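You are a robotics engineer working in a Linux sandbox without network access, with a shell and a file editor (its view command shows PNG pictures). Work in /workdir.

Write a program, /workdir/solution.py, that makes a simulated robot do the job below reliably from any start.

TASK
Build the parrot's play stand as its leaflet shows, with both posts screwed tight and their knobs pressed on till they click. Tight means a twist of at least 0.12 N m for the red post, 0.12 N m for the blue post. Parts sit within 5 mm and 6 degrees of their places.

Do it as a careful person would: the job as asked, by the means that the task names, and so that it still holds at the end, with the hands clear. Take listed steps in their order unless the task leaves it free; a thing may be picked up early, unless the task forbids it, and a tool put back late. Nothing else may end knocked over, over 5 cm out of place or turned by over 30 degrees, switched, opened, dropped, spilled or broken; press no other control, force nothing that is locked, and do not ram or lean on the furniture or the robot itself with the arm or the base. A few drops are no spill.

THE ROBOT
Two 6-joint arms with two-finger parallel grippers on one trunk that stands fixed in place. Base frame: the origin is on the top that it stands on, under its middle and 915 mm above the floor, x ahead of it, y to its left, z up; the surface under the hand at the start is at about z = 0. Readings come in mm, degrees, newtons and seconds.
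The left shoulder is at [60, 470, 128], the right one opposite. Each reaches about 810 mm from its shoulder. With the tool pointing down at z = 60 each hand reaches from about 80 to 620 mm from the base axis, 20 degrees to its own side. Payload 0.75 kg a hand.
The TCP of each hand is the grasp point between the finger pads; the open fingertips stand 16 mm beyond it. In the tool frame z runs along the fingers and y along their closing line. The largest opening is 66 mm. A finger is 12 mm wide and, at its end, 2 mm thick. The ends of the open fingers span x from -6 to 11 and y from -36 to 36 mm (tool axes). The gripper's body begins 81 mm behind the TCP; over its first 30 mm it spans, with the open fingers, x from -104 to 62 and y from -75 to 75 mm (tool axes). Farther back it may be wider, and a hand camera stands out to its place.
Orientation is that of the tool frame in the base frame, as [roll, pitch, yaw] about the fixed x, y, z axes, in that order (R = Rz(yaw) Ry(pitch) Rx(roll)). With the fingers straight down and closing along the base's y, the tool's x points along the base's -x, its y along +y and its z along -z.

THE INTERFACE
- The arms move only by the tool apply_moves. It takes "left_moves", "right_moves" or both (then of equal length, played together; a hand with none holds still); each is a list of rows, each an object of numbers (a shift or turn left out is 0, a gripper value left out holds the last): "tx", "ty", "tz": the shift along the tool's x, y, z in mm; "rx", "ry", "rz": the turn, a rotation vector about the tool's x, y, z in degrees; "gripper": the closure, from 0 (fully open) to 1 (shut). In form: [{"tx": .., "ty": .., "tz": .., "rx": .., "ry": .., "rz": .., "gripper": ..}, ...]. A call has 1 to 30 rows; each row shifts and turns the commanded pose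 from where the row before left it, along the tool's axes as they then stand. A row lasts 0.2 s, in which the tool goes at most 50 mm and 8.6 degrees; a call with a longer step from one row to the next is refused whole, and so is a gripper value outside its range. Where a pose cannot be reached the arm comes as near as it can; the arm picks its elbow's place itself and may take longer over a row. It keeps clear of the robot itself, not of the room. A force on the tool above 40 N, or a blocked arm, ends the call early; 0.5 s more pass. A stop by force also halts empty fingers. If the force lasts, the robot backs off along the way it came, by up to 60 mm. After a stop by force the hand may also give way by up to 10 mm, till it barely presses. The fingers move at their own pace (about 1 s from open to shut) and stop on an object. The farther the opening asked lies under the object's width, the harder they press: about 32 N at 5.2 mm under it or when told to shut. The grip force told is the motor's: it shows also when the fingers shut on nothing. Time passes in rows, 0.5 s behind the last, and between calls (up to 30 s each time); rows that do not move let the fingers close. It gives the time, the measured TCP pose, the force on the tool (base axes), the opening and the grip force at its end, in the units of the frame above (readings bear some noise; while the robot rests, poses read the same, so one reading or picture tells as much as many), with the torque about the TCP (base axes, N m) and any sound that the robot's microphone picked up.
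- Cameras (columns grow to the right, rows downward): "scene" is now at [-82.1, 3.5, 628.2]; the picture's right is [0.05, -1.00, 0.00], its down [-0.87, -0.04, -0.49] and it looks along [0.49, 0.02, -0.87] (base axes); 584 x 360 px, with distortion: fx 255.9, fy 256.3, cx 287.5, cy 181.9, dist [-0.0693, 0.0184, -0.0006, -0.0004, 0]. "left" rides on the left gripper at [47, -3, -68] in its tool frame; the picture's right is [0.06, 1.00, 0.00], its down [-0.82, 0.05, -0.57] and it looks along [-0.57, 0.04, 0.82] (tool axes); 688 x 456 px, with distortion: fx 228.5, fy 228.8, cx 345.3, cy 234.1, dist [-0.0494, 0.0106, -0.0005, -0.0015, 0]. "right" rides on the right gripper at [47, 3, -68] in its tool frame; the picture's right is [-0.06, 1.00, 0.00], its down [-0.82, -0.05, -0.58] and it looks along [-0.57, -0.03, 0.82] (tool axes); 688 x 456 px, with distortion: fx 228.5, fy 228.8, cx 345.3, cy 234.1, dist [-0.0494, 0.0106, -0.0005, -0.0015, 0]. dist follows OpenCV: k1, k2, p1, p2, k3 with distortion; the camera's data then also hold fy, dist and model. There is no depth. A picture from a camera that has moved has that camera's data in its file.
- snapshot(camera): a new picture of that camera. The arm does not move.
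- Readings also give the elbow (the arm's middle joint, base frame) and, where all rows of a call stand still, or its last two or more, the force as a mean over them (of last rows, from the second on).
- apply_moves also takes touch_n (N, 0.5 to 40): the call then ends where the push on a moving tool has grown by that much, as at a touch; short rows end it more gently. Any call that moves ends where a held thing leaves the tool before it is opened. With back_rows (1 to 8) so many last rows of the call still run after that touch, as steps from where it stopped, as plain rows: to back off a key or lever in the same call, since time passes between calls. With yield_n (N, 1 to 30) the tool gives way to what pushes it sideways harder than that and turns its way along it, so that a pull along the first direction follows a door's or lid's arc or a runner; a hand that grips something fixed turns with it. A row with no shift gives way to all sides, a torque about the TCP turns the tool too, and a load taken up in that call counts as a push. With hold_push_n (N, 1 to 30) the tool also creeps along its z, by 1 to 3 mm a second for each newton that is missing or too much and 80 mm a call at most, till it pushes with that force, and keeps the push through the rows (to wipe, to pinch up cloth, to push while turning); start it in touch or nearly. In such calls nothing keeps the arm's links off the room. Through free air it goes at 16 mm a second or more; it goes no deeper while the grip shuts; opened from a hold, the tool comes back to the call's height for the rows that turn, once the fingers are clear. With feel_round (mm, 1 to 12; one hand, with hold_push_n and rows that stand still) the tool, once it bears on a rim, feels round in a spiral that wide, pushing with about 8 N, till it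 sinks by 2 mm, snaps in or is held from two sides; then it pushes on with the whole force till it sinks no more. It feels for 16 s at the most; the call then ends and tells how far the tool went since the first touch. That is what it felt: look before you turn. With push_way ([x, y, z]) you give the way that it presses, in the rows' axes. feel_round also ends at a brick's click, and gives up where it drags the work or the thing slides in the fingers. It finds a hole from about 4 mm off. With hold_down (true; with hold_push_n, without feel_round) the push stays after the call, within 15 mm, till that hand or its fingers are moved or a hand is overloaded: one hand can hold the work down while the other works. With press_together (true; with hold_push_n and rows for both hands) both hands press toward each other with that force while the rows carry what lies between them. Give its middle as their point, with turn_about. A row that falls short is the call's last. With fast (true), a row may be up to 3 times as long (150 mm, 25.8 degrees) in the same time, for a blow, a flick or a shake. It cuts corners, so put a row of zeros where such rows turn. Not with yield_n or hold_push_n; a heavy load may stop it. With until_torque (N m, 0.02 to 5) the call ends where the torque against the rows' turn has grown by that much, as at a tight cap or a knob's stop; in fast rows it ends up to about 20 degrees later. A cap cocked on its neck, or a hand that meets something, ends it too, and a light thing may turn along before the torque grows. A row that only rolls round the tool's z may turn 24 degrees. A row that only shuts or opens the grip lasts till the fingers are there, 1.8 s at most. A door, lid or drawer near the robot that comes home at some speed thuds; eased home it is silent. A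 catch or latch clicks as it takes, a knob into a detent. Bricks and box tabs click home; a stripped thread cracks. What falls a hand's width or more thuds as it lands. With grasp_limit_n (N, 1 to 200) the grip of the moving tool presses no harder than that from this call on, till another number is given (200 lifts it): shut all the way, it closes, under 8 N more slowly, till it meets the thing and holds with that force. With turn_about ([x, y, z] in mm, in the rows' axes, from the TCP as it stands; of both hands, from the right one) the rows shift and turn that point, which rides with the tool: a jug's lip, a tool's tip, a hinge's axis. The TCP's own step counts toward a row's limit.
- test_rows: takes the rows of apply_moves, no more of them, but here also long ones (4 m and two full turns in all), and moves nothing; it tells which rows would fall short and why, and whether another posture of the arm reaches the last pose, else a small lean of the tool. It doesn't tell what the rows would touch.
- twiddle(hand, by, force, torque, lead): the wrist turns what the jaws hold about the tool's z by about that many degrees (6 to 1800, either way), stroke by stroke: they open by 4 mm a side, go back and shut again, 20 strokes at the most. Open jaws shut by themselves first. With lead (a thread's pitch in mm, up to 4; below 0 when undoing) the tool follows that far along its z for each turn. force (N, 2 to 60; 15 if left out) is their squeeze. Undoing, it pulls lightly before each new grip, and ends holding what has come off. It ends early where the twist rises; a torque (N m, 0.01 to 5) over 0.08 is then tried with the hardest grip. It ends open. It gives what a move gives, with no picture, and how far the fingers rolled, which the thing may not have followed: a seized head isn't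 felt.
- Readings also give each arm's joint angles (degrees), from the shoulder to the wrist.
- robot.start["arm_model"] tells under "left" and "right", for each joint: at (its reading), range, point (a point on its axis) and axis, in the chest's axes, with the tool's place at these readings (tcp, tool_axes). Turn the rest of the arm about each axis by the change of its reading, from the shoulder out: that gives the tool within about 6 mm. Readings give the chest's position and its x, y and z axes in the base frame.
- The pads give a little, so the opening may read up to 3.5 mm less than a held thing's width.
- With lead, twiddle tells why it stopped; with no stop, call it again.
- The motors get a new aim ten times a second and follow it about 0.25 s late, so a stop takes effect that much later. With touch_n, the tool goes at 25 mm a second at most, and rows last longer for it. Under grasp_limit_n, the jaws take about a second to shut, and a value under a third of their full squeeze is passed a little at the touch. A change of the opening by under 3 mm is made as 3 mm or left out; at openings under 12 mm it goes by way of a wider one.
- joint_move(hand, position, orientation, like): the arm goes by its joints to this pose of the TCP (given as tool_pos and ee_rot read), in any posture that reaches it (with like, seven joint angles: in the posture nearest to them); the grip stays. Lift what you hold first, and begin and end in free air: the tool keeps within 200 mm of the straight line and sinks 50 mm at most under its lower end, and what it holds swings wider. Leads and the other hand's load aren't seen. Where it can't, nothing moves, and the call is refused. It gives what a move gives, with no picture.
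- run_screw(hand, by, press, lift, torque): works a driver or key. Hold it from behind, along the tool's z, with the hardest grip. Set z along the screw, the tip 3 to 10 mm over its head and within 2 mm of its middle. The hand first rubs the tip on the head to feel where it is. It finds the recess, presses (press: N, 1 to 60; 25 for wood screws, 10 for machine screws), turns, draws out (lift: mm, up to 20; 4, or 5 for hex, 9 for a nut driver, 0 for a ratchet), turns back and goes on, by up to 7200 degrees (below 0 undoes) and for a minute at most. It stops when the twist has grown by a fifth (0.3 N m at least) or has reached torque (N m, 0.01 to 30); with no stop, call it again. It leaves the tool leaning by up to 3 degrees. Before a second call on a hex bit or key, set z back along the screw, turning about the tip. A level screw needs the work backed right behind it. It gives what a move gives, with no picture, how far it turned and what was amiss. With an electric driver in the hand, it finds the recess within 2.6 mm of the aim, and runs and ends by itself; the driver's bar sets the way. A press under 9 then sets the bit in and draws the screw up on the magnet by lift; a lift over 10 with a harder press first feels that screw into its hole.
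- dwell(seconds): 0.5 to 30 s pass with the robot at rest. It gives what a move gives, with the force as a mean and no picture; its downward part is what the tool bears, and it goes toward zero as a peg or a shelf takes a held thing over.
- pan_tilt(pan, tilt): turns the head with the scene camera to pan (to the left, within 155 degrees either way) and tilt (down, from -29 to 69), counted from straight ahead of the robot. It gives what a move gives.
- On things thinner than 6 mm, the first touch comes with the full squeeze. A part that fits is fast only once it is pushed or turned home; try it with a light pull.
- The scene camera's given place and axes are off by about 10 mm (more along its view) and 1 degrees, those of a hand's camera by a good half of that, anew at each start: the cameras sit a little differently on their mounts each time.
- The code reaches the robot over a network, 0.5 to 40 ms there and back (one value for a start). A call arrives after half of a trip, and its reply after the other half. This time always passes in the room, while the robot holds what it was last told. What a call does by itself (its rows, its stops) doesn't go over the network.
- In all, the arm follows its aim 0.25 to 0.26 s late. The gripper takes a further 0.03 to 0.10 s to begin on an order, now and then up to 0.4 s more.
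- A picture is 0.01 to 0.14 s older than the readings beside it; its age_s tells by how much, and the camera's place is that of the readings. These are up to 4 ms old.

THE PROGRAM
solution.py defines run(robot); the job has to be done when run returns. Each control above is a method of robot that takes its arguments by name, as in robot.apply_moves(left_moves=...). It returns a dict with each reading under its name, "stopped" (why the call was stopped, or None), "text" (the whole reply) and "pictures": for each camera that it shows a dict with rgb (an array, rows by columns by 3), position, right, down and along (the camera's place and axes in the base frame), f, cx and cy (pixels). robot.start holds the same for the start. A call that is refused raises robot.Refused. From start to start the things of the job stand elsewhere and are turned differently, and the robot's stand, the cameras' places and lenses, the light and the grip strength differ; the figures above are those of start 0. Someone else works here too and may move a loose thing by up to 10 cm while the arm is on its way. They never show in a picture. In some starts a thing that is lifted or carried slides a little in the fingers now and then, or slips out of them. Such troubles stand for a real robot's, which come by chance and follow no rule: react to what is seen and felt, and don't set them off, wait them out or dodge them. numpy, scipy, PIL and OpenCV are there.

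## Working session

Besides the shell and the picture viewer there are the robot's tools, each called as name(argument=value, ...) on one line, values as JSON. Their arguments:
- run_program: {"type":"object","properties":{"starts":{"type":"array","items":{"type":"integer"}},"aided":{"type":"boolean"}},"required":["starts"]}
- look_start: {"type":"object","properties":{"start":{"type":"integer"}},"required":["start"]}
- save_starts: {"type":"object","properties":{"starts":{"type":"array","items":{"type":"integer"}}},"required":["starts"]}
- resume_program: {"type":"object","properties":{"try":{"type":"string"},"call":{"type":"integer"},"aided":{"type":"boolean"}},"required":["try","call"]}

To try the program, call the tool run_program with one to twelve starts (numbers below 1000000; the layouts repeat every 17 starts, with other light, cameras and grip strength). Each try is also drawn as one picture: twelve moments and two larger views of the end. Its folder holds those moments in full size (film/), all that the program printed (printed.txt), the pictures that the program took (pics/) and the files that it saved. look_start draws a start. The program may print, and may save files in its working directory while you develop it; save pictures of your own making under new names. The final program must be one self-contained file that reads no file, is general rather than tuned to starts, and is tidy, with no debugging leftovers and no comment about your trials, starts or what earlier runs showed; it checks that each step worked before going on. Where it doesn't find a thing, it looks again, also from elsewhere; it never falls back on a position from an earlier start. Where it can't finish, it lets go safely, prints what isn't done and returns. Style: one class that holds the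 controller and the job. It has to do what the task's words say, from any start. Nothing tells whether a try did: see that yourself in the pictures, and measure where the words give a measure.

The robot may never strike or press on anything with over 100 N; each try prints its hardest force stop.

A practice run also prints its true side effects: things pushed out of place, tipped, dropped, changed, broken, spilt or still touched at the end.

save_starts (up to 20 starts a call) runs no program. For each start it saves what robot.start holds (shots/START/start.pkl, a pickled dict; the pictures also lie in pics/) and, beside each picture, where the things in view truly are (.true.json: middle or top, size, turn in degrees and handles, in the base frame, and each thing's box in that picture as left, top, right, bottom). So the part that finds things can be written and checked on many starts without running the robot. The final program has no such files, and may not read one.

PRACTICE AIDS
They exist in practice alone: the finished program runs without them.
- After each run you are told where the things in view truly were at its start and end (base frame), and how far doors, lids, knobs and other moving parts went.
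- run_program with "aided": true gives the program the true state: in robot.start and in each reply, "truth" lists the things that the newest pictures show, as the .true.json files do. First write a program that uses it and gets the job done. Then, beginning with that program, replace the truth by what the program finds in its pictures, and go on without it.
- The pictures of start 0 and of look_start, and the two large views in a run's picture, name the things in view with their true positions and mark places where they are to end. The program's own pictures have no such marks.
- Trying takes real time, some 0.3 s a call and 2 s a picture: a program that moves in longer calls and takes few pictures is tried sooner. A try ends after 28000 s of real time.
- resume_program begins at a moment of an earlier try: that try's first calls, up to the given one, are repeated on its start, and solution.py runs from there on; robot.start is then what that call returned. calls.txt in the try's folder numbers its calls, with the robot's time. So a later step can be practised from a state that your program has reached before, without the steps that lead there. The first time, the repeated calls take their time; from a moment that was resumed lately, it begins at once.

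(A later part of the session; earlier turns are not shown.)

```bash
cd /workdir; cat src/j_job.py; cat dev/hooks.py; cat dev/final.py
```

```text
    # ------------------------------------------------------------ screwing

    def roll(self, arm, by, pace=23.0, **options):
        """Turns the last joint alone, and tells why it stopped early if it did."""
        count = min(int(abs(by) / pace) + 1, 30)
        arm.aim = arm.aim @ about(2, by)
        amiss = self.note(self.robot.apply_moves(**{arm.hand + '_moves': [{'rz': by / count}] * count}, **options))
        if amiss:
            self.guess_aim(arm)
        return amiss

    def twist(self, arm, post, by, pace, torque):
        """Grips the post from above and turns it; tells whether the twist rose by torque."""
        def grasp():
            tool = self.where(arm.tool)
            return pose(apply(self.where(post), SCREW_HOLD[:3, 3]), align(tool[:3, 2], -Z) @ tool[:3, :3])

        self.steer(arm, arm.tool, grasp, 1.2)
        self.grip(arm, 0, grasp_limit_n=200)
        if not -6 < arm.opening - post.style.width < 3:
            raise Trouble(f'the fingers have missed the {post.name}')
        before = arm.q[5]
        stopped = self.roll(arm, by, pace, until_torque=torque)
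        self.report('twist', torque, arm.q[5] - before, self.reading[arm.hand + '_torque'][2], bool(stopped), gap(post.seat, post.place)[2])
        self.grip(arm, 40)
        self.loosen(post, (0.1, 0.1, 1.5, 0.3, 0.3, 0))
        self.loosen(self.base, (1.5, 1.5, 0, 0, 0, 0.7))
        if stopped and 'torque' not in stopped and 'left the tool' not in stopped:
            raise Trouble(stopped)
        return bool(stopped) and 'torque' in stopped

    def screw(self, post):
        """Screws a post that stands in its hole down till it is tight."""
        def height():
            return gap(post.seat, post.place)[2]

        rise = gap(self.seat_of(post), self.where(post))[2]
        self.put(post, shifted(post.seat, rise * Z), (0.3, 0.3, 1.5, 0.5, 0.5, 0), self.base)
        held = ANY_YAW @ SCREW_HOLD
        ways = np.vstack([np.stack([held @ pose(away), held], 1) for away in (-88 * Z, 40 * X - 25 * Z, -40 * X - 25 * Z)])
        costs = {hand: self.rate(arm, self.where(post) @ ways, 40)[0] for hand, arm in self.arms.items()}
        arm = self.arms[min(HANDS, key=lambda hand: costs[hand].min())]
        near, on = ways[costs[arm.hand].argmin()]
        if costs[arm.hand].min() == np.inf:
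            raise Trouble(f'no hand can turn the {post.name}')
        self.report('screw', arm.hand, costs[arm.hand].min(), near[:3, 3])
        self.park(self.other(arm))
        arm.closure = 1 - 40 / OPEN
        self.reach(arm, self.where(post) @ near)
        self.steer(arm, arm.tool, lambda: self.where(post) @ near, 4.0, 2)
        self.glide(arm, self.where(post) @ on, 8.0)
        for stroke in range(8):
            self.expect_free(self.roll(arm, -150 - arm.q[5]))
            if self.twist(arm, post, 300, 23 if height() > 3 else 10, 0.1):
                self.expect_free(self.roll(arm, np.clip(arm.q[5], -150, 90) - arm.q[5] - 1))
                post.fast = (self.twist(arm, post, 28, 4, 0.17) or self.twist(arm, post, 22, 4, 0.13)) and height() < 2
                if post.fast:
                    break
        self.look(arm.hand)
        self.report('height', gap(post.seat, post.place))
        self.expect_free(self.roll(arm, self.joints_to(arm, self.where(post) @ on)[5] - self.posture(arm)[5]))
        self.glide(arm, self.where(post) @ near)
        if not post.fast:
            raise Trouble(f'the {post.name} does not get tight')

    # ------------------------------------------------------------ pressing

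    def bear(self, arm, force):
        """Makes the tool push down with about that force, by commanding each joint as far as it will trail."""
        tool, points, axes = links(arm.hand, arm.q)
        load = burdens(arm.hand, arm.q)
        extra = (cross(apply(tool, 16 * Z) - points, -force / 1000 * Z) * axes).sum(1)
        lead = np.clip(extra / 0.5, -1, 1)
        aim = links(arm.hand, arm.q + (arm.trail * np.c_[load - extra, lead, lead * np.abs(load - extra)]).sum(1))[0]
        return self.command(arm, [*between(arm.aim, aim, 3), aim, aim])

    def press(self, knob):
        """Presses a knob that stands on its pin down with the fingertips, till it clicks."""
        def over(height):
            return shifted(pose(self.where(knob)[:3, 3]) @ tool, height * Z)

        tools = np.array([hold_at(27 * Z, lean, depth=16) @ pose(-min(lean / 2.5, 4) * X) for lean in (0, 10, 20, 30)])
        tools = (ANY_YAW @ tools[:, None]).reshape(-1, 4, 4)
        ways = np.stack([shifted(tools, self.where(knob)[:3, 3] + height * Z) for height in (25, 4)], 1)
        costs = {hand: self.rate(arm, ways, 8)[0] + angle_between(tools[:, :3, 2], -Z) / 12 for hand, arm in self.arms.items()}
        arm = self.arms[min(HANDS, key=lambda hand: costs[hand].min())]
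        tool = tools[costs[arm.hand].argmin()]
        if costs[arm.hand].min() == np.inf:
            raise Trouble(f'no hand can press the {knob.name}')
        self.report('press', arm.hand, costs[arm.hand].min(), angle_between(tool[:3, 2], -Z))
        self.park(self.other(arm))
        self.grip(arm, 8)
        self.reach(arm, over(25))
        self.steer(arm, arm.tool, lambda: over(25), 4.0, 1)
        self.glide(arm, over(6), 5.0)
        self.steer(arm, arm.tool, lambda: over(5), 1.2)
        self.glide(arm, over(-3), 3.0, free=False)
        for force in (10, 17, 24, 30, 36):
            if self.clicked or self.bear(arm, force):
                break
            self.report('bear', force, self.reading[arm.hand + '_contact_force'], gap(over(0), self.where(arm.tool)))
        knob.fast = self.clicked
        self.glide(arm, over(25), 5.0, free=False)
        self.loosen(knob, (0.5, 0.5, 2, 0, 0, 0))
        self.loosen(self.base, (1.5, 1.5, 0, 0, 0, 0.7))
        self.look(arm.hand)
        self.report('knob at', gap(knob.seat, knob.place))
        if not knob.fast:
            raise Trouble(f'the {knob.name} does not click')

    # ------------------------------------------------------------ the job

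    def draw_back(self, arm):
        """Gets a hand clear of whatever it is close to, with what it holds."""
        clearance = self.clearances(arm, self.posture(arm)).min()
        if arm.held:
            now = self.offsets(arm, arm.held, self.seat_of(arm.held))
            over_seat = length(gap(self.seat_of(arm.held), self.where(arm.held))[:2]) < 15
            self.lift(arm, max(25 * (clearance < 12), over_seat * (arm.held.style.rise - now.height)))
        elif clearance < 12:
            self.grip(arm, arm.opening + 17 * (arm.closure > 0.95))
            for distance in (70, 35):
                if self.reaches(arm, self.where(arm.tool) @ pose(-distance * Z)):
                    return self.back_off(arm, distance)

    def confirm(self, thing):
        """Makes sure where a thing is: by a look at where it was, or else by a search."""
        if not (thing.found and self.is_there(thing)):
            self.search(thing, apply(self.where(thing), thing.form.middle)[:2])

    def recover(self, thing, regrip):
        """Gets the hands clear after trouble with a part, and makes sure where things are."""
        self.watching = False
        for arm in self.arms.values():
            self.draw_back(arm)
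        self.confirm(self.base)
        if self.holder(thing) and regrip:
            self.put_aside(self.holder(thing))
        if not self.holder(thing):
            self.confirm(thing)

    def check_on_parts(self, arm=None):
        """Looks over the loose things from the head, and from a hand over those near it.

        It goes to see any that do not show where they were, and tells whether one has been moved.
        """
        shares, moved = {}, False
        for name, reach in [('scene', np.inf)] + ([(arm.hand, 300)] if arm else []):
            eye = self.look(name).pose[:3, 3]
            self.report(name, ' '.join('%s:%d/%d' % (t.name[0] + t.name.split()[-1][0], 100 * t.share, t.shown) for t in self.known() if t.parent is None))
            for thing in self.known():
                if thing.parent is None and thing.shown > 12 and length(self.where(thing)[:3, 3] - eye) < reach:
                    shares[thing.name] = max(thing.share, shares.get(thing.name, 0))
        for thing in [self.things[name] for name, share in shares.items() if share < 0.3]:
            before = self.where(thing)
            with suppress(Trouble):
                self.confirm(thing)
            self.report('DOUBT', thing.name, shares[thing.name], thing.found, gap(before, self.where(thing)))
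            moved |= not thing.found or length(gap(before, self.where(thing))[:3]) > 6
        return moved

    def install(self, thing, troubles):
        """Puts a part in its place and makes it fast; it is taken afresh if misheld, and after every second trouble."""
        if troubles or not thing.found:
            self.recover(thing, regrip=len(troubles) % 2 == 0 or isinstance(troubles[-1], Misheld))
        if not self.is_seated(thing):
            if not self.holder(thing):
                self.check_on_parts()
                if not thing.found:
                    raise Trouble(f'the {thing.name} is gone')
                self.fetch(thing)
            self.clicked = False
            self.bring(self.holder(thing))
        if not thing.fast:
            (self.screw if thing.kind == 'post' else self.press)(thing)
        if thing.kind != 'post':
            self.put(thing, thing.seat, np.full(6, 0.7), self.base)
        self.checkpoint('DONE ' + thing.name)

    def do_step(self, things):
        """Installs the parts of one step of the leaflet, starting over after each trouble.

        A part that no hand can take waits for the others, which may be in its way.
        """
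        queue = [(thing, []) for thing in things]
        while queue:
            thing, troubles = queue.pop(0)
            try:
                self.install(thing, troubles)
            except (Trouble, self.robot.Refused) as trouble:
                print(f'Trouble with the {thing.name}: {trouble}')
                self.report('TROUBLE', trouble)
                self.checkpoint('trouble')
                if len(troubles) < 7:
                    queue.insert(len(queue) if isinstance(trouble, Blocked) else 0, (thing, troubles + [trouble]))
                elif not self.is_seated(thing):
                    raise Trouble(f'the {thing.name} could not be put in its place')

    def do_steps(self):
        for _, things in groupby(self.left_to_do(), lambda thing: thing.kind):
            self.do_step(things)

    def inspect(self):
        """Looks the stand over with both hands; a part that does not show in its place even from nearby counts as lost."""
        shares = {}
        for arm in self.arms.values():
            self.park(self.other(arm))
            picture = self.view(arm, self.where(self.base)[:2, 3], 450)
            if picture:
                self.look(arm.hand, picture)
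                for thing in self.known():
                    if thing.shown > 15:
                        shares[thing.name] = max(thing.share, shares.get(thing.name, 0))
        self.report('inspect', {name: round(float(share), 2) for name, share in shares.items()})
        for name, share in shares.items():
            self.things[name].found = share > 0.25 or self.is_there(self.things[name])

    def left_to_do(self):
        return [thing for thing in map(self.things.get, seats()) if not (self.is_seated(thing) and thing.fast)]

    def build(self):
        self.survey()
        self.checkpoint('survey')
        self.do_steps()
        self.inspect()
        self.do_steps()

    def finish(self):
        """Leaves nothing in the hands, takes them out of the way and says what is not done."""
        for arm in self.arms.values():
            try:
                self.draw_back(arm)
                if arm.held:
                    self.put_aside(arm)
                self.park(arm)
            except (Trouble, self.robot.Refused) as trouble:
                print(trouble)
        names = [thing.name for thing in self.left_to_do()]
        print('Not done: ' + ', '.join(names) if names else 'The play stand is built.')

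    def run(self):
        try:
            self.build()
        except (Trouble, self.robot.Refused) as trouble:
            print(f'Giving up: {trouble}')
        self.finish()
"""Dev wrapper: logs calls, saves overlays and checkpoints."""
from core import *
import built,traceback
class Spy:
    def __init__(s,robot,B): s.r=robot;s.B=B;s.start=robot.start;s.Refused=robot.Refused;s.calls=0;s.seen={};s.last=robot.start;s.truth=robot.start.get('truth');s.robot0=s.truth or []
    def __getattr__(s,name):
        f=getattr(s.r,name)
        def g(**kw):
            if s.calls>=getattr(s.B,'limit',1e9): raise RuntimeError('call limit')
            s.calls+=1;r=f(**kw)
            if name=='snapshot': s.B.lastname=kw['camera'];s.B.lastdata=r['pictures'][kw['camera']]
            if r.get('truth'):
                s.truth=r['truth']
                held=[a.held.kind for a in s.B.arms.values() if a.held] if hasattr(s.B,'arms') else []
                for t in s.truth:
                    c=np.array(t['centre']);old=s.seen.setdefault(t['name'],[])
                    if not any(length(c-o)<4.5 for o in old):
                        if old and len(old)>=sum(u['name']==t['name'] for u in s.robot0) and not any(h in t['name'] for h in held): s.B.report('   TRUTH',t['name'],c,t['yaw'],t['tilt'])
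                        old.append(c)
            if name not in('snapshot','test_rows'):
                s.last=r;extra=[l for l in r['text'].split('\n') if l and not l.startswith(('left_','right_','clock','chest','head','stops so far')) and 'joints allow' not in l]
                if extra: s.B.report('   TEXT',name,' | '.join(extra))
            return r
        return g
class Dev(PlayStandBuilder):
    keep=True
    def __init__(s,robot,resume=None):
        s.out=open('out.txt','w');s.t0=time.time();s.n=0;s.moves=[];s.verbose=True
        os.makedirs('ov',exist_ok=True);os.makedirs('lk',exist_ok=True);os.makedirs('cp',exist_ok=True)
        if resume:
            d=pickle.load(open(resume,'rb'));s.__dict__.update(d['state']);s.robot=Spy(robot,s);s.robot.calls=d['calls'];s.reading=robot.start
            for n,f in kit().items():
                t=s.things[n];t.form=f;t.style=STYLES.get(t.kind);t.seat=seats().get(n)
                if t.style: t.ends=t.style.ends
            for t in s.things.values(): t.__dict__.setdefault('home',pose(-99*Z))
        else: super().__init__(Spy(robot,s))
    def report(s,*w):
        if w[0]=='  slide': return
        print('%4d %5.0f'%(s.robot.calls,s.reading.get('clock',0)),*[round(x,2) if isinstance(x,float) else x for x in w],file=s.out,flush=True)
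    def dump(s,path,picture):
        forms={t.name:t.form for t in s.things.values()}
        for t in s.things.values(): t.form=None
        st={k:v for k,v in s.__dict__.items() if k not in('out','robot','t0','reading','moves','lastdata','limit','most_troubles')}
        pickle.dump(dict(state=st,pic=s.lastdata,free=np.packbits(picture.free),truth=s.robot.truth),open(path,'wb'))
        for t in s.things.values(): t.form=forms[t.name]
    def checkpoint(s,tag=''):
        st={k:v for k,v in s.__dict__.items() if k not in('out','robot','t0','reading','moves','lastdata','limit','most_troubles')}
        pickle.dump(dict(state=st,calls=s.robot.calls),open('cp/%d.pkl'%s.robot.calls,'wb'));s.report('CHECKPOINT',tag,'real %.0f'%(time.time()-s.t0))
        if tag=='trouble':
            s.most_troubles=getattr(s,'most_troubles',99)-1
            if s.most_troubles<=0: raise RuntimeError('trouble limit')
    def look(s,name,picture=None):
        cam=s.cameras[name];picture=picture or s.take_picture(name);p0=s.where(cam)
        if s.keep: s.dump('lk/%d.pkl'%s.robot.calls,picture)
        super().look(name,picture)
        if s.verbose: s.report('  look',name,gap(p0,s.where(cam)),' '.join('%s:%d/%d'%(t.name[0]+t.name.split()[-1][0],100*t.share,t.shown) for t in s.known() if t.shown>(5 if s.verbose==2 else 20) and (s.verbose==2 or t is s.base or t.parent or t.share<.4)))
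        cv2.imwrite('ov/%04d_%s.jpg'%(s.robot.calls,name),overlay(s,picture,name,1.5,label='%d %s'%(s.robot.calls,name)),[cv2.IMWRITE_JPEG_QUALITY,90])
        return picture
    def track(s,arm,postures,free=True,**o):
        q0=arm.q.copy();r=super().track(arm,postures,free,**o)
        s.moves.append((arm.hand,q0,[s.as_told(arm,q) for q in postures[-4:]],arm.q.copy(),free,r,len(postures),s.robot.calls))
        return r
    def errors(s):
        if not s.robot.truth: return
        TR=truth_poses(s.robot.truth);o=[]
        for t in s.known():
            c=[v for k,v in TR.items() if k==t.name or t.name[-1].isdigit() and k[:3]==t.name[:3]]
            if c: P=s.where(t);Q=min(c,key=lambda Q:length(Q[:3,3]-P[:3,3]));o.append('%s %s'%(t.name,(P[:3,3]-Q[:3,3]).round().astype(int)))
        s.report('ERR',' '.join(o))
    def guarded(s,f):
        try: f()
        except Exception: s.report(traceback.format_exc());print(traceback.format_exc()[-120:])
        pickle.dump(s.moves,open('moves.pkl','wb'));s.report('END real %.0f'%(time.time()-s.t0))
"""Writes the self-contained program (no reports, no checkpoints) to the given path."""
import re,sys
sys.path.insert(0,'/workdir/dev')
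from build import build
s=build()
s=re.sub(r"\n    def report\(self.*\n.*\n","",s)
out=[]
for l in s.split('\n'):
    if re.match(r"\s*self\.(report|checkpoint)\(",l):
        continue
    out.append(l)
s='\n'.join(out).rstrip()+'\n\n\ndef run(robot):\n    PlayStandBuilder(robot).run()\n'
open(sys.argv[1],'w').write(s);compile(s,'s','exec')
```

run_program(starts=[103,104,105,106,107,108,109,110,111,112,113,114], aided=true)

```text
start 103: the program ran to its end; ended at 980 s after 720 calls; force stops 0; side effects: none; picture: runs/067_start103/film.png
truly, at the start (base frame, mm): play stand base middle [267.0, -90.0, 18.0], turned -90.0 degrees; ladder side middle [362.0, -366.0, 72.0], turned 8.0 degrees; ladder side middle [421.0, -357.0, 72.0], turned 8.0 degrees; ladder rung middle [255.0, -327.0, 12.0], turned -82.0 degrees; ladder rung middle [264.0, -387.0, 12.0], turned -82.0 degrees; ladder rung middle [273.0, -446.0, 12.0], turned -82.0 degrees; ladder rung middle [281.0, -505.0, 12.0], turned -82.0 degrees; treat cup middle [182.0, 324.0, 22.0], turned -91.0 degrees; treat cup middle [179.0, 234.0, 22.0], turned -91.0 degrees; yellow chew ring middle [419.0, -479.0, 13.0], turned -82.0 degrees; green chew ring middle [262.0, 197.0, 13.0], turned -91.0 degrees; perch middle [265.0, 134.0, 14.0], turned -1.0 degrees; red post middle [354.0, 319.0, 111.0], turned -91.0 degrees; red knob middle [267.0, 332.0, 18.0], turned -91.0 degrees; blue post middle [353.0, 244.0, 111.0], turned -91.0 degrees; blue knob middle [265.0, 270.0, 18.0], turned -91.0 degrees
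truly, at the end (base frame, mm): play stand base middle [264.0, -90.0, 18.0], turned -91.0 degrees; ladder side middle [234.0, -136.0, 77.0], turned -91.0 degrees; ladder side middle [235.0, -45.0, 77.0], turned -91.0 degrees; ladder rung middle [181.0, -89.0, 53.0], turned -1.0 degrees; ladder rung middle [216.0, -89.0, 81.0], turned -1.0 degrees; ladder rung middle [252.0, -90.0, 108.0], turned 0.0 degrees; ladder rung middle [287.0, -90.0, 136.0], turned -1.0 degrees; treat cup middle [211.0, 13.0, 43.0], turned -136.0 degrees; treat cup middle [208.0, -190.0, 43.0], turned -61.0 degrees; yellow chew ring middle [336.0, 17.0, 34.0], turned -112.0 degrees; green chew ring middle [335.0, -198.0, 34.0], turned 134.0 degrees; perch middle [336.0, -92.0, 195.0], turned 89.0 degrees; red post middle [338.0, 17.0, 115.0], turned -49.0 degrees; red knob middle [338.0, 17.0, 218.0], turned -124.0 degrees; blue post middle [335.0, -199.0, 115.0], turned 147.0 degrees; blue knob middle [335.0, -199.0, 218.0], turned -151.0 degrees
The play stand is built.

start 104: the program ran to its end; ended at 960 s after 729 calls; force stops 0; side effects: none; picture: runs/067_start104/film.png
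truly, at the start (base frame, mm): play stand base middle [267.0, -90.0, 18.0], turned -90.0 degrees; ladder side middle [358.0, -378.0, 72.0], turned 4.0 degrees; ladder side middle [418.0, -373.0, 72.0], turned 4.0 degrees; ladder rung middle [254.0, -332.0, 12.0], turned -86.0 degrees; ladder rung middle [259.0, -391.0, 12.0], turned -86.0 degrees; ladder rung middle [264.0, -451.0, 12.0], turned -86.0 degrees; ladder rung middle [268.0, -511.0, 12.0], turned -86.0 degrees; treat cup middle [168.0, 288.0, 22.0], turned -86.0 degrees; treat cup middle [174.0, 199.0, 22.0], turned -86.0 degrees; yellow chew ring middle [408.0, -494.0, 13.0], turned -86.0 degrees; green chew ring middle [259.0, 169.0, 13.0], turned -86.0 degrees; perch middle [268.0, 107.0, 14.0], turned 4.0 degrees; red post middle [341.0, 299.0, 111.0], turned -86.0 degrees; red knob middle [253.0, 304.0, 18.0], turned -86.0 degrees; blue post middle [346.0, 224.0, 111.0], turned -86.0 degrees; blue knob middle [256.0, 242.0, 18.0], turned -86.0 degrees
truly, at the end (base frame, mm): play stand base middle [261.0, -90.0, 18.0], turned -90.0 degrees; ladder side middle [231.0, -46.0, 77.0], turned -90.0 degrees; ladder side middle [231.0, -136.0, 77.0], turned -90.0 degrees; ladder rung middle [178.0, -91.0, 52.0], turned 0.0 degrees; ladder rung middle [213.0, -90.0, 80.0], turned 0.0 degrees; ladder rung middle [249.0, -90.0, 108.0], turned 0.0 degrees; ladder rung middle [283.0, -90.0, 136.0], turned 0.0 degrees; treat cup middle [208.0, -192.0, 43.0], turned -116.0 degrees; treat cup middle [204.0, 11.0, 43.0], turned -89.0 degrees; yellow chew ring middle [332.0, 18.0, 34.0], turned -99.0 degrees; green chew ring middle [334.0, -197.0, 34.0], turned 140.0 degrees; perch middle [333.0, -89.0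, 195.0], turned 91.0 degrees; red post middle [332.0, 18.0, 115.0], turned 38.0 degrees; red knob middle [332.0, 18.0, 218.0], turned -102.0 degrees; blue post middle [334.0, -198.0, 115.0], turned -101.0 degrees; blue knob middle [334.0, -198.0, 218.0], turned -128.0 degrees
The play stand is built.

start 105: the program ran to its end; ended at 1093 s after 772 calls; force stops 0; side effects: none; picture: runs/067_start105/film.png
truly, at the start (base frame, mm): play stand base middle [268.0, -88.0, 18.0], turned -90.0 degrees; ladder side middle [348.0, -375.0, 72.0], turned 2.0 degrees; ladder side middle [408.0, -373.0, 72.0], turned 2.0 degrees; ladder rung middle [246.0, -324.0, 12.0], turned -88.0 degrees; ladder rung middle [248.0, -384.0, 12.0], turned -88.0 degrees; ladder rung middle [250.0, -444.0, 12.0], turned -88.0 degrees; ladder rung middle [252.0, -504.0, 12.0], turned -88.0 degrees; treat cup middle [178.0, 322.0, 22.0], turned -97.0 degrees; treat cup middle [166.0, 233.0, 22.0], turned -97.0 degrees; yellow chew ring middle [392.0, -493.0, 13.0], turned -88.0 degrees; green chew ring middle [244.0, 188.0, 13.0], turned -97.0 degrees; perch middle [241.0, 126.0, 14.0], turned -7.0 degrees; red post middle [349.0, 300.0, 111.0], turned -97.0 degrees; red knob middle [263.0, 321.0, 18.0], turned -97.0 degrees; blue post middle [340.0, 226.0, 111.0], turned -97.0 degrees; blue knob middle [255.0, 260.0, 18.0], turned -97.0 degrees
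truly, at the end (base frame, mm): play stand base middle [265.0, -87.0, 18.0], turned -89.0 degrees; ladder side middle [235.0, -42.0, 77.0], turned -89.0 degrees; ladder side middle [236.0, -132.0, 77.0], turned -89.0 degrees; ladder rung middle [182.0, -88.0, 52.0], turned 1.0 degrees; ladder rung middle [218.0, -88.0, 80.0], turned 1.0 degrees; ladder rung middle [253.0, -87.0, 108.0], turned 1.0 degrees; ladder rung middle [288.0, -87.0, 136.0], turned 1.0 degrees; treat cup middle [209.0, 14.0, 43.0], turned -126.0 degrees; treat cup middle [211.0, -191.0, 43.0], turned -66.0 degrees; yellow chew ring middle [335.0, 22.0, 34.0], turned -126.0 degrees; green chew ring middle [338.0, -193.0, 34.0], turned 123.0 degrees; perch middle [337.0, -86.0, 195.0], turned 91.0 degrees; red post middle [336.0, 22.0, 115.0], turned -32.0 degrees; red knob middle [336.0, 22.0, 218.0], turned -133.0 degrees; blue post middle [338.0, -194.0, 115.0], turned -125.0 degrees; blue knob middle [338.0, -194.0, 218.0], turned -144.0 degrees
Trouble with the perch: the perch is not where it was
Trouble with the perch: the perch does not lie as it seemed
Trouble with the perch: the perch does not lie as it seemed
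Trouble with the perch: the perch does not lie as it seemed
The play stand is built.

start 106: the program ran to its end; ended at 905 s after 745 calls; force stops 0; side effects: none; picture: runs/067_start106/film.png
truly, at the start (base frame, mm): play stand base middle [238.0, -112.0, 18.0], turned -3.0 degrees; ladder side middle [349.0, -360.0, 72.0], turned 6.0 degrees; ladder side middle [408.0, -354.0, 72.0], turned 6.0 degrees; ladder rung middle [244.0, -316.0, 12.0], turned -84.0 degrees; ladder rung middle [250.0, -375.0, 12.0], turned -84.0 degrees; ladder rung middle [256.0, -435.0, 12.0], turned -84.0 degrees; ladder rung middle [261.0, -495.0, 12.0], turned -84.0 degrees; treat cup middle [183.0, 290.0, 22.0], turned -89.0 degrees; treat cup middle [185.0, 200.0, 22.0], turned -89.0 degrees; yellow chew ring middle [400.0, -475.0, 13.0], turned -84.0 degrees; green chew ring middle [269.0, 167.0, 13.0], turned -89.0 degrees; perch middle [275.0, 105.0, 14.0], turned 1.0 degrees; red post middle [356.0, 294.0, 111.0], turned -89.0 degrees; red knob middle [268.0, 302.0, 18.0], turned -89.0 degrees; blue post middle [358.0, 219.0, 111.0], turned -89.0 degrees; blue knob middle [269.0, 240.0, 18.0], turned -89.0 degrees
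truly, at the end (base frame, mm): play stand base middle [237.0, -127.0, 18.0], turned -7.0 degrees; ladder side middle [188.0, -151.0, 77.0], turned -7.0 degrees; ladder side middle [278.0, -162.0, 77.0], turned -7.0 degrees; ladder rung middle [227.0, -208.0, 52.0], turned -97.0 degrees; ladder rung middle [232.0, -174.0, 80.0], turned -97.0 degrees; ladder rung middle [235.0, -139.0, 108.0], turned -96.0 degrees; ladder rung middle [240.0, -104.0, 136.0], turned -96.0 degrees; treat cup middle [332.0, -193.0, 43.0], turned -81.0 degrees; treat cup middle [128.0, -169.0, 43.0], turned 163.0 degrees; yellow chew ring middle [138.0, -43.0, 34.0], turned -17.0 degrees; green chew ring middle [353.0, -67.0, 34.0], turned -156.0 degrees; perch middle [244.0, -55.0, 195.0], turned -7.0 degrees; red post middle [138.0, -43.0, 115.0], turned -121.0 degrees; red knob middle [138.0, -43.0, 218.0], turned -141.0 degrees; blue post middle [352.0, -68.0, 115.0], turned -95.0 degrees; blue knob middle [352.0, -68.0, 218.0], turned 27.0 degrees
truly, parts that move: second island drawer slides from 0 (shut) to 400 (open) mm: 0 at the start, 0 to 0 on the way, 0 at the end
The play stand is built.

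start 107: the program ran to its end; ended at 1004 s after 744 calls; force stops 0; side effects: none; picture: runs/067_start107/film.png
truly, at the start (base frame, mm): play stand base middle [267.0, -90.0, 18.0], turned -90.0 degrees; ladder side middle [340.0, -383.0, 72.0], turned 0.0 degrees; ladder side middle [400.0, -383.0, 72.0], turned 0.0 degrees; ladder rung middle [240.0, -329.0, 12.0], turned -90.0 degrees; ladder rung middle [240.0, -389.0, 12.0], turned -90.0 degrees; ladder rung middle [240.0, -449.0, 12.0], turned -90.0 degrees; ladder rung middle [240.0, -509.0, 12.0], turned -90.0 degrees; treat cup middle [155.0, 323.0, 22.0], turned -88.0 degrees; treat cup middle [159.0, 233.0, 22.0], turned -88.0 degrees; yellow chew ring middle [380.0, -503.0, 13.0], turned -90.0 degrees; green chew ring middle [243.0, 202.0, 13.0], turned -88.0 degrees; perch middle [251.0, 140.0, 14.0], turned 2.0 degrees; red post middle [328.0, 331.0, 111.0], turned -88.0 degrees; red knob middle [239.0, 337.0, 18.0], turned -88.0 degrees; blue post middle [331.0, 256.0, 111.0], turned -88.0 degrees; blue knob middle [242.0, 275.0, 18.0], turned -88.0 degrees
truly, at the end (base frame, mm): play stand base middle [263.0, -90.0, 18.0], turned -92.0 degrees; ladder side middle [235.0, -44.0, 77.0], turned -92.0 degrees; ladder side middle [232.0, -134.0, 77.0], turned -92.0 degrees; ladder rung middle [181.0, -88.0, 52.0], turned -2.0 degrees; ladder rung middle [216.0, -89.0, 80.0], turned -2.0 degrees; ladder rung middle [251.0, -91.0, 108.0], turned -2.0 degrees; ladder rung middle [286.0, -91.0, 136.0], turned -2.0 degrees; treat cup middle [205.0, -192.0, 43.0], turned -120.0 degrees; treat cup middle [212.0, 13.0, 43.0], turned -92.0 degrees; yellow chew ring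 middle [338.0, 16.0, 34.0], turned -128.0 degrees; green chew ring middle [331.0, -200.0, 34.0], turned 143.0 degrees; perch middle [335.0, -92.0, 195.0], turned -92.0 degrees; red post middle [339.0, 15.0, 115.0], turned -43.0 degrees; red knob middle [339.0, 15.0, 218.0], turned -145.0 degrees; blue post middle [331.0, -201.0, 115.0], turned 143.0 degrees; blue knob middle [331.0, -201.0, 218.0], turned -151.0 degrees
The play stand is built.

start 108: the program ran to its end; ended at 941 s after 695 calls; force stops 0; side effects: none; picture: runs/067_start108/film.png
truly, at the start (base frame, mm): play stand base middle [267.0, -90.0, 18.0], turned -90.0 degrees; ladder side middle [354.0, -366.0, 72.0], turned 17.0 degrees; ladder side middle [411.0, -349.0, 72.0], turned 17.0 degrees; ladder rung middle [243.0, -344.0, 12.0], turned -73.0 degrees; ladder rung middle [260.0, -401.0, 12.0], turned -73.0 degrees; ladder rung middle [278.0, -459.0, 12.0], turned -73.0 degrees; ladder rung middle [295.0, -516.0, 12.0], turned -73.0 degrees; treat cup middle [159.0, 308.0, 22.0], turned -91.0 degrees; treat cup middle [158.0, 218.0, 22.0], turned -91.0 degrees; yellow chew ring middle [427.0, -469.0, 13.0], turned -73.0 degrees; green chew ring middle [241.0, 182.0, 13.0], turned -91.0 degrees; perch middle [245.0, 120.0, 14.0], turned -1.0 degrees; red post middle [332.0, 306.0, 111.0], turned -91.0 degrees; red knob middle [244.0, 317.0, 18.0], turned -91.0 degrees; blue post middle [331.0, 231.0, 111.0], turned -91.0 degrees; blue knob middle [244.0, 255.0, 18.0], turned -91.0 degrees
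truly, at the end (base frame, mm): play stand base middle [264.0, -91.0, 18.0], turned -91.0 degrees; ladder side middle [233.0, -135.0, 77.0], turned -91.0 degrees; ladder side middle [234.0, -45.0, 77.0], turned -91.0 degrees; ladder rung middle [181.0, -89.0, 52.0], turned -1.0 degrees; ladder rung middle [216.0, -89.0, 80.0], turned -1.0 degrees; ladder rung middle [251.0, -92.0, 108.0], turned -1.0 degrees; ladder rung middle [286.0, -91.0, 136.0], turned -1.0 degrees; treat cup middle [212.0, 13.0, 43.0], turned -108.0 degrees; treat cup middle [207.0, -190.0, 43.0], turned -63.0 degrees; yellow chew ring middle [338.0, 16.0, 34.0], turned -90.0 degrees; green chew ring middle [332.0, -201.0, 34.0], turned 131.0 degrees; perch middle [335.0, -92.0, 195.0], turned -91.0 degrees; red post middle [338.0, 16.0, 115.0], turned -46.0 degrees; red knob middle [338.0, 16.0, 218.0], turned -108.0 degrees; blue post middle [333.0, -200.0, 115.0], turned -109.0 degrees; blue knob middle [333.0, -200.0, 218.0], turned -151.0 degrees
The play stand is built.

start 109: the program ran to its end; ended at 924 s after 694 calls; force stops 0; side effects: none; picture: runs/067_start109/film.png
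truly, at the start (base frame, mm): play stand base middle [285.0, -91.0, 18.0], turned -91.0 degrees; ladder side middle [358.0, -364.0, 72.0], turned 0.0 degrees; ladder side middle [418.0, -363.0, 72.0], turned 0.0 degrees; ladder rung middle [258.0, -310.0, 12.0], turned -90.0 degrees; ladder rung middle [258.0, -370.0, 12.0], turned -90.0 degrees; ladder rung middle [258.0, -430.0, 12.0], turned -90.0 degrees; ladder rung middle [258.0, -490.0, 12.0], turned -90.0 degrees; treat cup middle [171.0, 336.0, 22.0], turned -100.0 degrees; treat cup middle [155.0, 247.0, 22.0], turned -100.0 degrees; yellow chew ring middle [398.0, -483.0, 13.0], turned -90.0 degrees; green chew ring middle [231.0, 198.0, 13.0], turned -100.0 degrees; perch middle [225.0, 136.0, 14.0], turned -10.0 degrees; red post middle [341.0, 306.0, 111.0], turned -100.0 degrees; red knob middle [256.0, 331.0, 18.0], turned -100.0 degrees; blue post middle [328.0, 232.0, 111.0], turned -100.0 degrees; blue knob middle [245.0, 270.0, 18.0], turned -100.0 degrees
truly, at the end (base frame, mm): play stand base middle [283.0, -87.0, 18.0], turned -91.0 degrees; ladder side middle [253.0, -41.0, 77.0], turned -91.0 degrees; ladder side middle [252.0, -131.0, 77.0], turned -91.0 degrees; ladder rung middle [200.0, -86.0, 52.0], turned 0.0 degrees; ladder rung middle [235.0, -86.0, 80.0], turned 0.0 degrees; ladder rung middle [305.0, -88.0, 136.0], turned 0.0 degrees; ladder rung middle [270.0, -86.0, 108.0], turned 0.0 degrees; treat cup middle [227.0, -188.0, 43.0], turned -114.0 degrees; treat cup middle [230.0, 15.0, 43.0], turned -100.0 degrees; yellow chew ring middle [357.0, 20.0, 34.0], turned -132.0 degrees; green chew ring middle [353.0, -195.0, 34.0], turned 124.0 degrees; perch middle [355.0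, -87.0, 195.0], turned -91.0 degrees; red post middle [356.0, 20.0, 115.0], turned -39.0 degrees; red knob middle [356.0, 20.0, 218.0], turned -131.0 degrees; blue post middle [353.0, -196.0, 115.0], turned 124.0 degrees; blue knob middle [353.0, -196.0, 218.0], turned -158.0 degrees
The play stand is built.

start 110: the program ran to its end; ended at 1028 s after 743 calls; force stops 0; side effects: none; picture: runs/067_start110/film.png
truly, at the start (base frame, mm): play stand base middle [267.0, -90.0, 18.0], turned -90.0 degrees; ladder side middle [350.0, -372.0, 72.0], turned 4.0 degrees; ladder side middle [410.0, -368.0, 72.0], turned 4.0 degrees; ladder rung middle [246.0, -325.0, 12.0], turned -86.0 degrees; ladder rung middle [250.0, -385.0, 12.0], turned -86.0 degrees; ladder rung middle [254.0, -444.0, 12.0], turned -86.0 degrees; ladder rung middle [258.0, -504.0, 12.0], turned -86.0 degrees; treat cup middle [172.0, 318.0, 22.0], turned -85.0 degrees; treat cup middle [180.0, 228.0, 22.0], turned -85.0 degrees; yellow chew ring middle [398.0, -489.0, 13.0], turned -86.0 degrees; green chew ring middle [265.0, 200.0, 13.0], turned -85.0 degrees; perch middle [275.0, 138.0, 14.0], turned 5.0 degrees; red post middle [345.0, 332.0, 111.0], turned -85.0 degrees; red knob middle [256.0, 335.0, 18.0], turned -85.0 degrees; blue post middle [351.0, 257.0, 111.0], turned -85.0 degrees; blue knob middle [261.0, 273.0, 18.0], turned -85.0 degrees
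truly, at the end (base frame, mm): play stand base middle [261.0, -91.0, 18.0], turned -92.0 degrees; ladder side middle [230.0, -136.0, 77.0], turned -92.0 degrees; ladder side middle [232.0, -46.0, 77.0], turned -92.0 degrees; ladder rung middle [178.0, -89.0, 52.0], turned -1.0 degrees; ladder rung middle [214.0, -90.0, 80.0], turned -1.0 degrees; ladder rung middle [249.0, -91.0, 108.0], turned -1.0 degrees; ladder rung middle [284.0, -92.0, 136.0], turned -1.0 degrees; treat cup middle [204.0, -190.0, 43.0], turned -117.0 degrees; treat cup middle [209.0, 11.0, 43.0], turned -101.0 degrees; yellow chew ring middle [336.0, 15.0, 34.0], turned -131.0 degrees; green chew ring middle [329.0, -201.0, 34.0], turned 138.0 degrees; perch middle [333.0, -93.0, 195.0], turned 89.0 degrees; red post middle [336.0, 15.0, 115.0], turned -26.0 degrees; red knob middle [336.0, 15.0, 218.0], turned -117.0 degrees; blue post middle [330.0, -201.0, 115.0], turned 151.0 degrees; blue knob middle [330.0, -201.0, 218.0], turned -148.0 degrees
Trouble with the perch: the left hand does not get where it should
The play stand is built.

start 111: the program ran to its end; ended at 974 s after 714 calls; force stops 0; side effects: none; picture: runs/067_start111/film.png
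truly, at the start (base frame, mm): play stand base middle [267.0, -90.0, 18.0], turned -90.0 degrees; ladder side middle [342.0, -345.0, 72.0], turned -1.0 degrees; ladder side middle [402.0, -347.0, 72.0], turned -1.0 degrees; ladder rung middle [244.0, -289.0, 12.0], turned -91.0 degrees; ladder rung middle [242.0, -349.0, 12.0], turned -91.0 degrees; ladder rung middle [241.0, -409.0, 12.0], turned -91.0 degrees; ladder rung middle [239.0, -469.0, 12.0], turned -91.0 degrees; treat cup middle [172.0, 305.0, 22.0], turned -90.0 degrees; treat cup middle [172.0, 215.0, 22.0], turned -90.0 degrees; yellow chew ring middle [379.0, -466.0, 13.0], turned -91.0 degrees; green chew ring middle [255.0, 180.0, 13.0], turned -90.0 degrees; perch middle [260.0, 118.0, 14.0], turned 0.0 degrees; red post middle [345.0, 306.0, 111.0], turned -90.0 degrees; red knob middle [257.0, 315.0, 18.0], turned -90.0 degrees; blue post middle [345.0, 231.0, 111.0], turned -90.0 degrees; blue knob middle [257.0, 253.0, 18.0], turned -90.0 degrees
truly, at the end (base frame, mm): play stand base middle [264.0, -88.0, 18.0], turned -90.0 degrees; ladder side middle [235.0, -43.0, 77.0], turned -90.0 degrees; ladder side middle [234.0, -133.0, 77.0], turned -90.0 degrees; ladder rung middle [217.0, -88.0, 80.0], turned 0.0 degrees; ladder rung middle [182.0, -88.0, 52.0], turned 0.0 degrees; ladder rung middle [252.0, -88.0, 108.0], turned 0.0 degrees; ladder rung middle [287.0, -89.0, 136.0], turned 0.0 degrees; treat cup middle [209.0, -189.0, 43.0], turned -121.0 degrees; treat cup middle [210.0, 14.0, 43.0], turned -105.0 degrees; yellow chew ring middle [336.0, 20.0, 34.0], turned -129.0 degrees; green chew ring middle [335.0, -196.0, 34.0], turned 136.0 degrees; perch middle [336.0, -88.0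, 195.0], turned -90.0 degrees; red post middle [336.0, 19.0, 115.0], turned -36.0 degrees; red knob middle [336.0, 19.0, 218.0], turned -105.0 degrees; blue post middle [336.0, -197.0, 115.0], turned -105.0 degrees; blue knob middle [336.0, -197.0, 218.0], turned -150.0 degrees
The play stand is built.

start 112: the program ran to its end; ended at 1102 s after 798 calls; force stops 0; side effects: none; picture: runs/067_start112/film.png
truly, at the start (base frame, mm): play stand base middle [261.0, -89.0, 18.0], turned -89.0 degrees; ladder side middle [364.0, -372.0, 72.0], turned -7.0 degrees; ladder side middle [424.0, -380.0, 72.0], turned -7.0 degrees; ladder rung middle [272.0, -306.0, 12.0], turned -97.0 degrees; ladder rung middle [264.0, -365.0, 12.0], turned -97.0 degrees; ladder rung middle [257.0, -425.0, 12.0], turned -97.0 degrees; ladder rung middle [249.0, -485.0, 12.0], turned -97.0 degrees; treat cup middle [190.0, 316.0, 22.0], turned -97.0 degrees; treat cup middle [179.0, 226.0, 22.0], turned -97.0 degrees; yellow chew ring middle [389.0, -497.0, 13.0], turned -97.0 degrees; green chew ring middle [257.0, 181.0, 13.0], turned -97.0 degrees; perch middle [254.0, 119.0, 14.0], turned -7.0 degrees; red post middle [362.0, 294.0, 111.0], turned -97.0 degrees; red knob middle [276.0, 315.0, 18.0], turned -97.0 degrees; blue post middle [353.0, 220.0, 111.0], turned -97.0 degrees; blue knob middle [268.0, 253.0, 18.0], turned -97.0 degrees
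truly, at the end (base frame, mm): play stand base middle [256.0, -90.0, 18.0], turned -90.0 degrees; ladder side middle [227.0, -45.0, 77.0], turned -90.0 degrees; ladder side middle [226.0, -136.0, 77.0], turned -90.0 degrees; ladder rung middle [209.0, -91.0, 81.0], turned 0.0 degrees; ladder rung middle [174.0, -90.0, 53.0], turned 0.0 degrees; ladder rung middle [280.0, -90.0, 137.0], turned 0.0 degrees; ladder rung middle [245.0, -89.0, 109.0], turned 0.0 degrees; treat cup middle [202.0, -192.0, 43.0], turned -138.0 degrees; treat cup middle [203.0, 12.0, 43.0], turned -112.0 degrees; yellow chew ring middle [328.0, 17.0, 34.0], turned -141.0 degrees; green chew ring middle [327.0, -199.0, 34.0], turned 22.0 degrees; perch middle [328.0, -90.0, 195.0], turned -90.0 degrees; red post middle [329.0, 18.0, 115.0], turned -87.0 degrees; red knob middle [329.0, 18.0, 218.0], turned -125.0 degrees; blue post middle [328.0, -198.0, 115.0], turned -114.0 degrees; blue knob middle [328.0, -198.0, 218.0], turned -155.0 degrees
truly, parts that move: second island drawer slides from 0 (shut) to 400 (open) mm: 0 at the start, 0 to 0 on the way, 0 at the end
Trouble with the green ring: a part has been moved
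The play stand is built.

start 113: the program ran to its end; ended at 961 s after 705 calls; force stops 0; side effects: none; picture: runs/067_start113/film.png
truly, at the start (base frame, mm): play stand base middle [267.0, -91.0, 18.0], turned -89.0 degrees; ladder side middle [355.0, -372.0, 72.0], turned 4.0 degrees; ladder side middle [415.0, -368.0, 72.0], turned 4.0 degrees; ladder rung middle [252.0, -326.0, 12.0], turned -86.0 degrees; ladder rung middle [256.0, -386.0, 12.0], turned -86.0 degrees; ladder rung middle [261.0, -445.0, 12.0], turned -86.0 degrees; ladder rung middle [265.0, -505.0, 12.0], turned -86.0 degrees; treat cup middle [197.0, 327.0, 22.0], turned -93.0 degrees; treat cup middle [193.0, 238.0, 22.0], turned -93.0 degrees; yellow chew ring middle [404.0, -489.0, 13.0], turned -86.0 degrees; green chew ring middle [274.0, 199.0, 13.0], turned -93.0 degrees; perch middle [277.0, 137.0, 14.0], turned -3.0 degrees; red post middle [370.0, 319.0, 111.0], turned -93.0 degrees; red knob middle [283.0, 333.0, 18.0], turned -93.0 degrees; blue post middle [367.0, 244.0, 111.0], turned -93.0 degrees; blue knob middle [280.0, 272.0, 18.0], turned -93.0 degrees
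truly, at the end (base frame, mm): play stand base middle [261.0, -91.0, 18.0], turned -90.0 degrees; ladder side middle [231.0, -136.0, 77.0], turned -90.0 degrees; ladder side middle [231.0, -45.0, 77.0], turned -90.0 degrees; ladder rung middle [178.0, -91.0, 52.0], turned 0.0 degrees; ladder rung middle [213.0, -91.0, 80.0], turned 0.0 degrees; ladder rung middle [249.0, -90.0, 108.0], turned 0.0 degrees; ladder rung middle [283.0, -89.0, 136.0], turned 0.0 degrees; treat cup middle [206.0, -191.0, 43.0], turned -106.0 degrees; treat cup middle [207.0, 11.0, 43.0], turned -108.0 degrees; yellow chew ring middle [333.0, 16.0, 34.0], turned -130.0 degrees; green chew ring middle [331.0, -199.0, 34.0], turned -161.0 degrees; perch middle [333.0, -91.0, 195.0], turned -90.0 degrees; red post middle [333.0, 17.0, 115.0], turned -43.0 degrees; red knob middle [333.0, 17.0, 218.0], turned -123.0 degrees; blue post middle [332.0, -199.0, 115.0], turned -120.0 degrees; blue knob middle [332.0, -199.0, 218.0], turned -153.0 degrees
truly, parts that move: second island drawer slides from 0 (shut) to 400 (open) mm: 0 at the start, 0 to 0 on the way, 0 at the end
The play stand is built.

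start 114: the program ran to its end; ended at 1217 s after 856 calls; force stops 0; side effects: none; picture: runs/067_start114/film.png
truly, at the start (base frame, mm): play stand base middle [225.0, -79.0, 18.0], turned 7.0 degrees; ladder side middle [334.0, -352.0, 72.0], turned 9.0 degrees; ladder side middle [393.0, -343.0, 72.0], turned 9.0 degrees; ladder rung middle [227.0, -315.0, 12.0], turned -81.0 degrees; ladder rung middle [236.0, -374.0, 12.0], turned -81.0 degrees; ladder rung middle [246.0, -433.0, 12.0], turned -81.0 degrees; ladder rung middle [256.0, -493.0, 12.0], turned -81.0 degrees; treat cup middle [151.0, 290.0, 22.0], turned -91.0 degrees; treat cup middle [149.0, 200.0, 22.0], turned -91.0 degrees; yellow chew ring middle [393.0, -464.0, 13.0], turned -81.0 degrees; green chew ring middle [232.0, 164.0, 13.0], turned -91.0 degrees; perch middle [235.0, 102.0, 14.0], turned -1.0 degrees; red post middle [324.0, 287.0, 111.0], turned -91.0 degrees; red knob middle [236.0, 299.0, 18.0], turned -91.0 degrees; blue post middle [323.0, 212.0, 111.0], turned -91.0 degrees; blue knob middle [235.0, 237.0, 18.0], turned -91.0 degrees
truly, at the end (base frame, mm): play stand base middle [221.0, -78.0, 18.0], turned 8.0 degrees; ladder side middle [181.0, -115.0, 77.0], turned 8.0 degrees; ladder side middle [271.0, -102.0, 77.0], turned 8.0 degrees; ladder rung middle [233.0, -161.0, 53.0], turned -82.0 degrees; ladder rung middle [223.0, -91.0, 108.0], turned -82.0 degrees; ladder rung middle [219.0, -57.0, 136.0], turned -82.0 degrees; ladder rung middle [229.0, -125.0, 81.0], turned -82.0 degrees; treat cup middle [332.0, -118.0, 43.0], turned -52.0 degrees; treat cup middle [128.0, -146.0, 43.0], turned -158.0 degrees; yellow chew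 ring middle [105.0, -22.0, 34.0], turned -29.0 degrees; green chew ring middle [318.0, 8.0, 34.0], turned -176.0 degrees; perch middle [212.0, -8.0, 195.0], turned 8.0 degrees; red post middle [104.0, -22.0, 115.0], turned -145.0 degrees; red knob middle [104.0, -22.0, 218.0], turned -127.0 degrees; blue post middle [318.0, 8.0, 115.0], turned -81.0 degrees; blue knob middle [318.0, 8.0, 218.0], turned -112.0 degrees
truly, parts that move: second island drawer slides from 0 (shut) to 400 (open) mm: 0 at the start, 0 to 0 on the way, 0 at the end
Trouble with the cup 2: the cup 2 is not where it was
The play stand is built.
```

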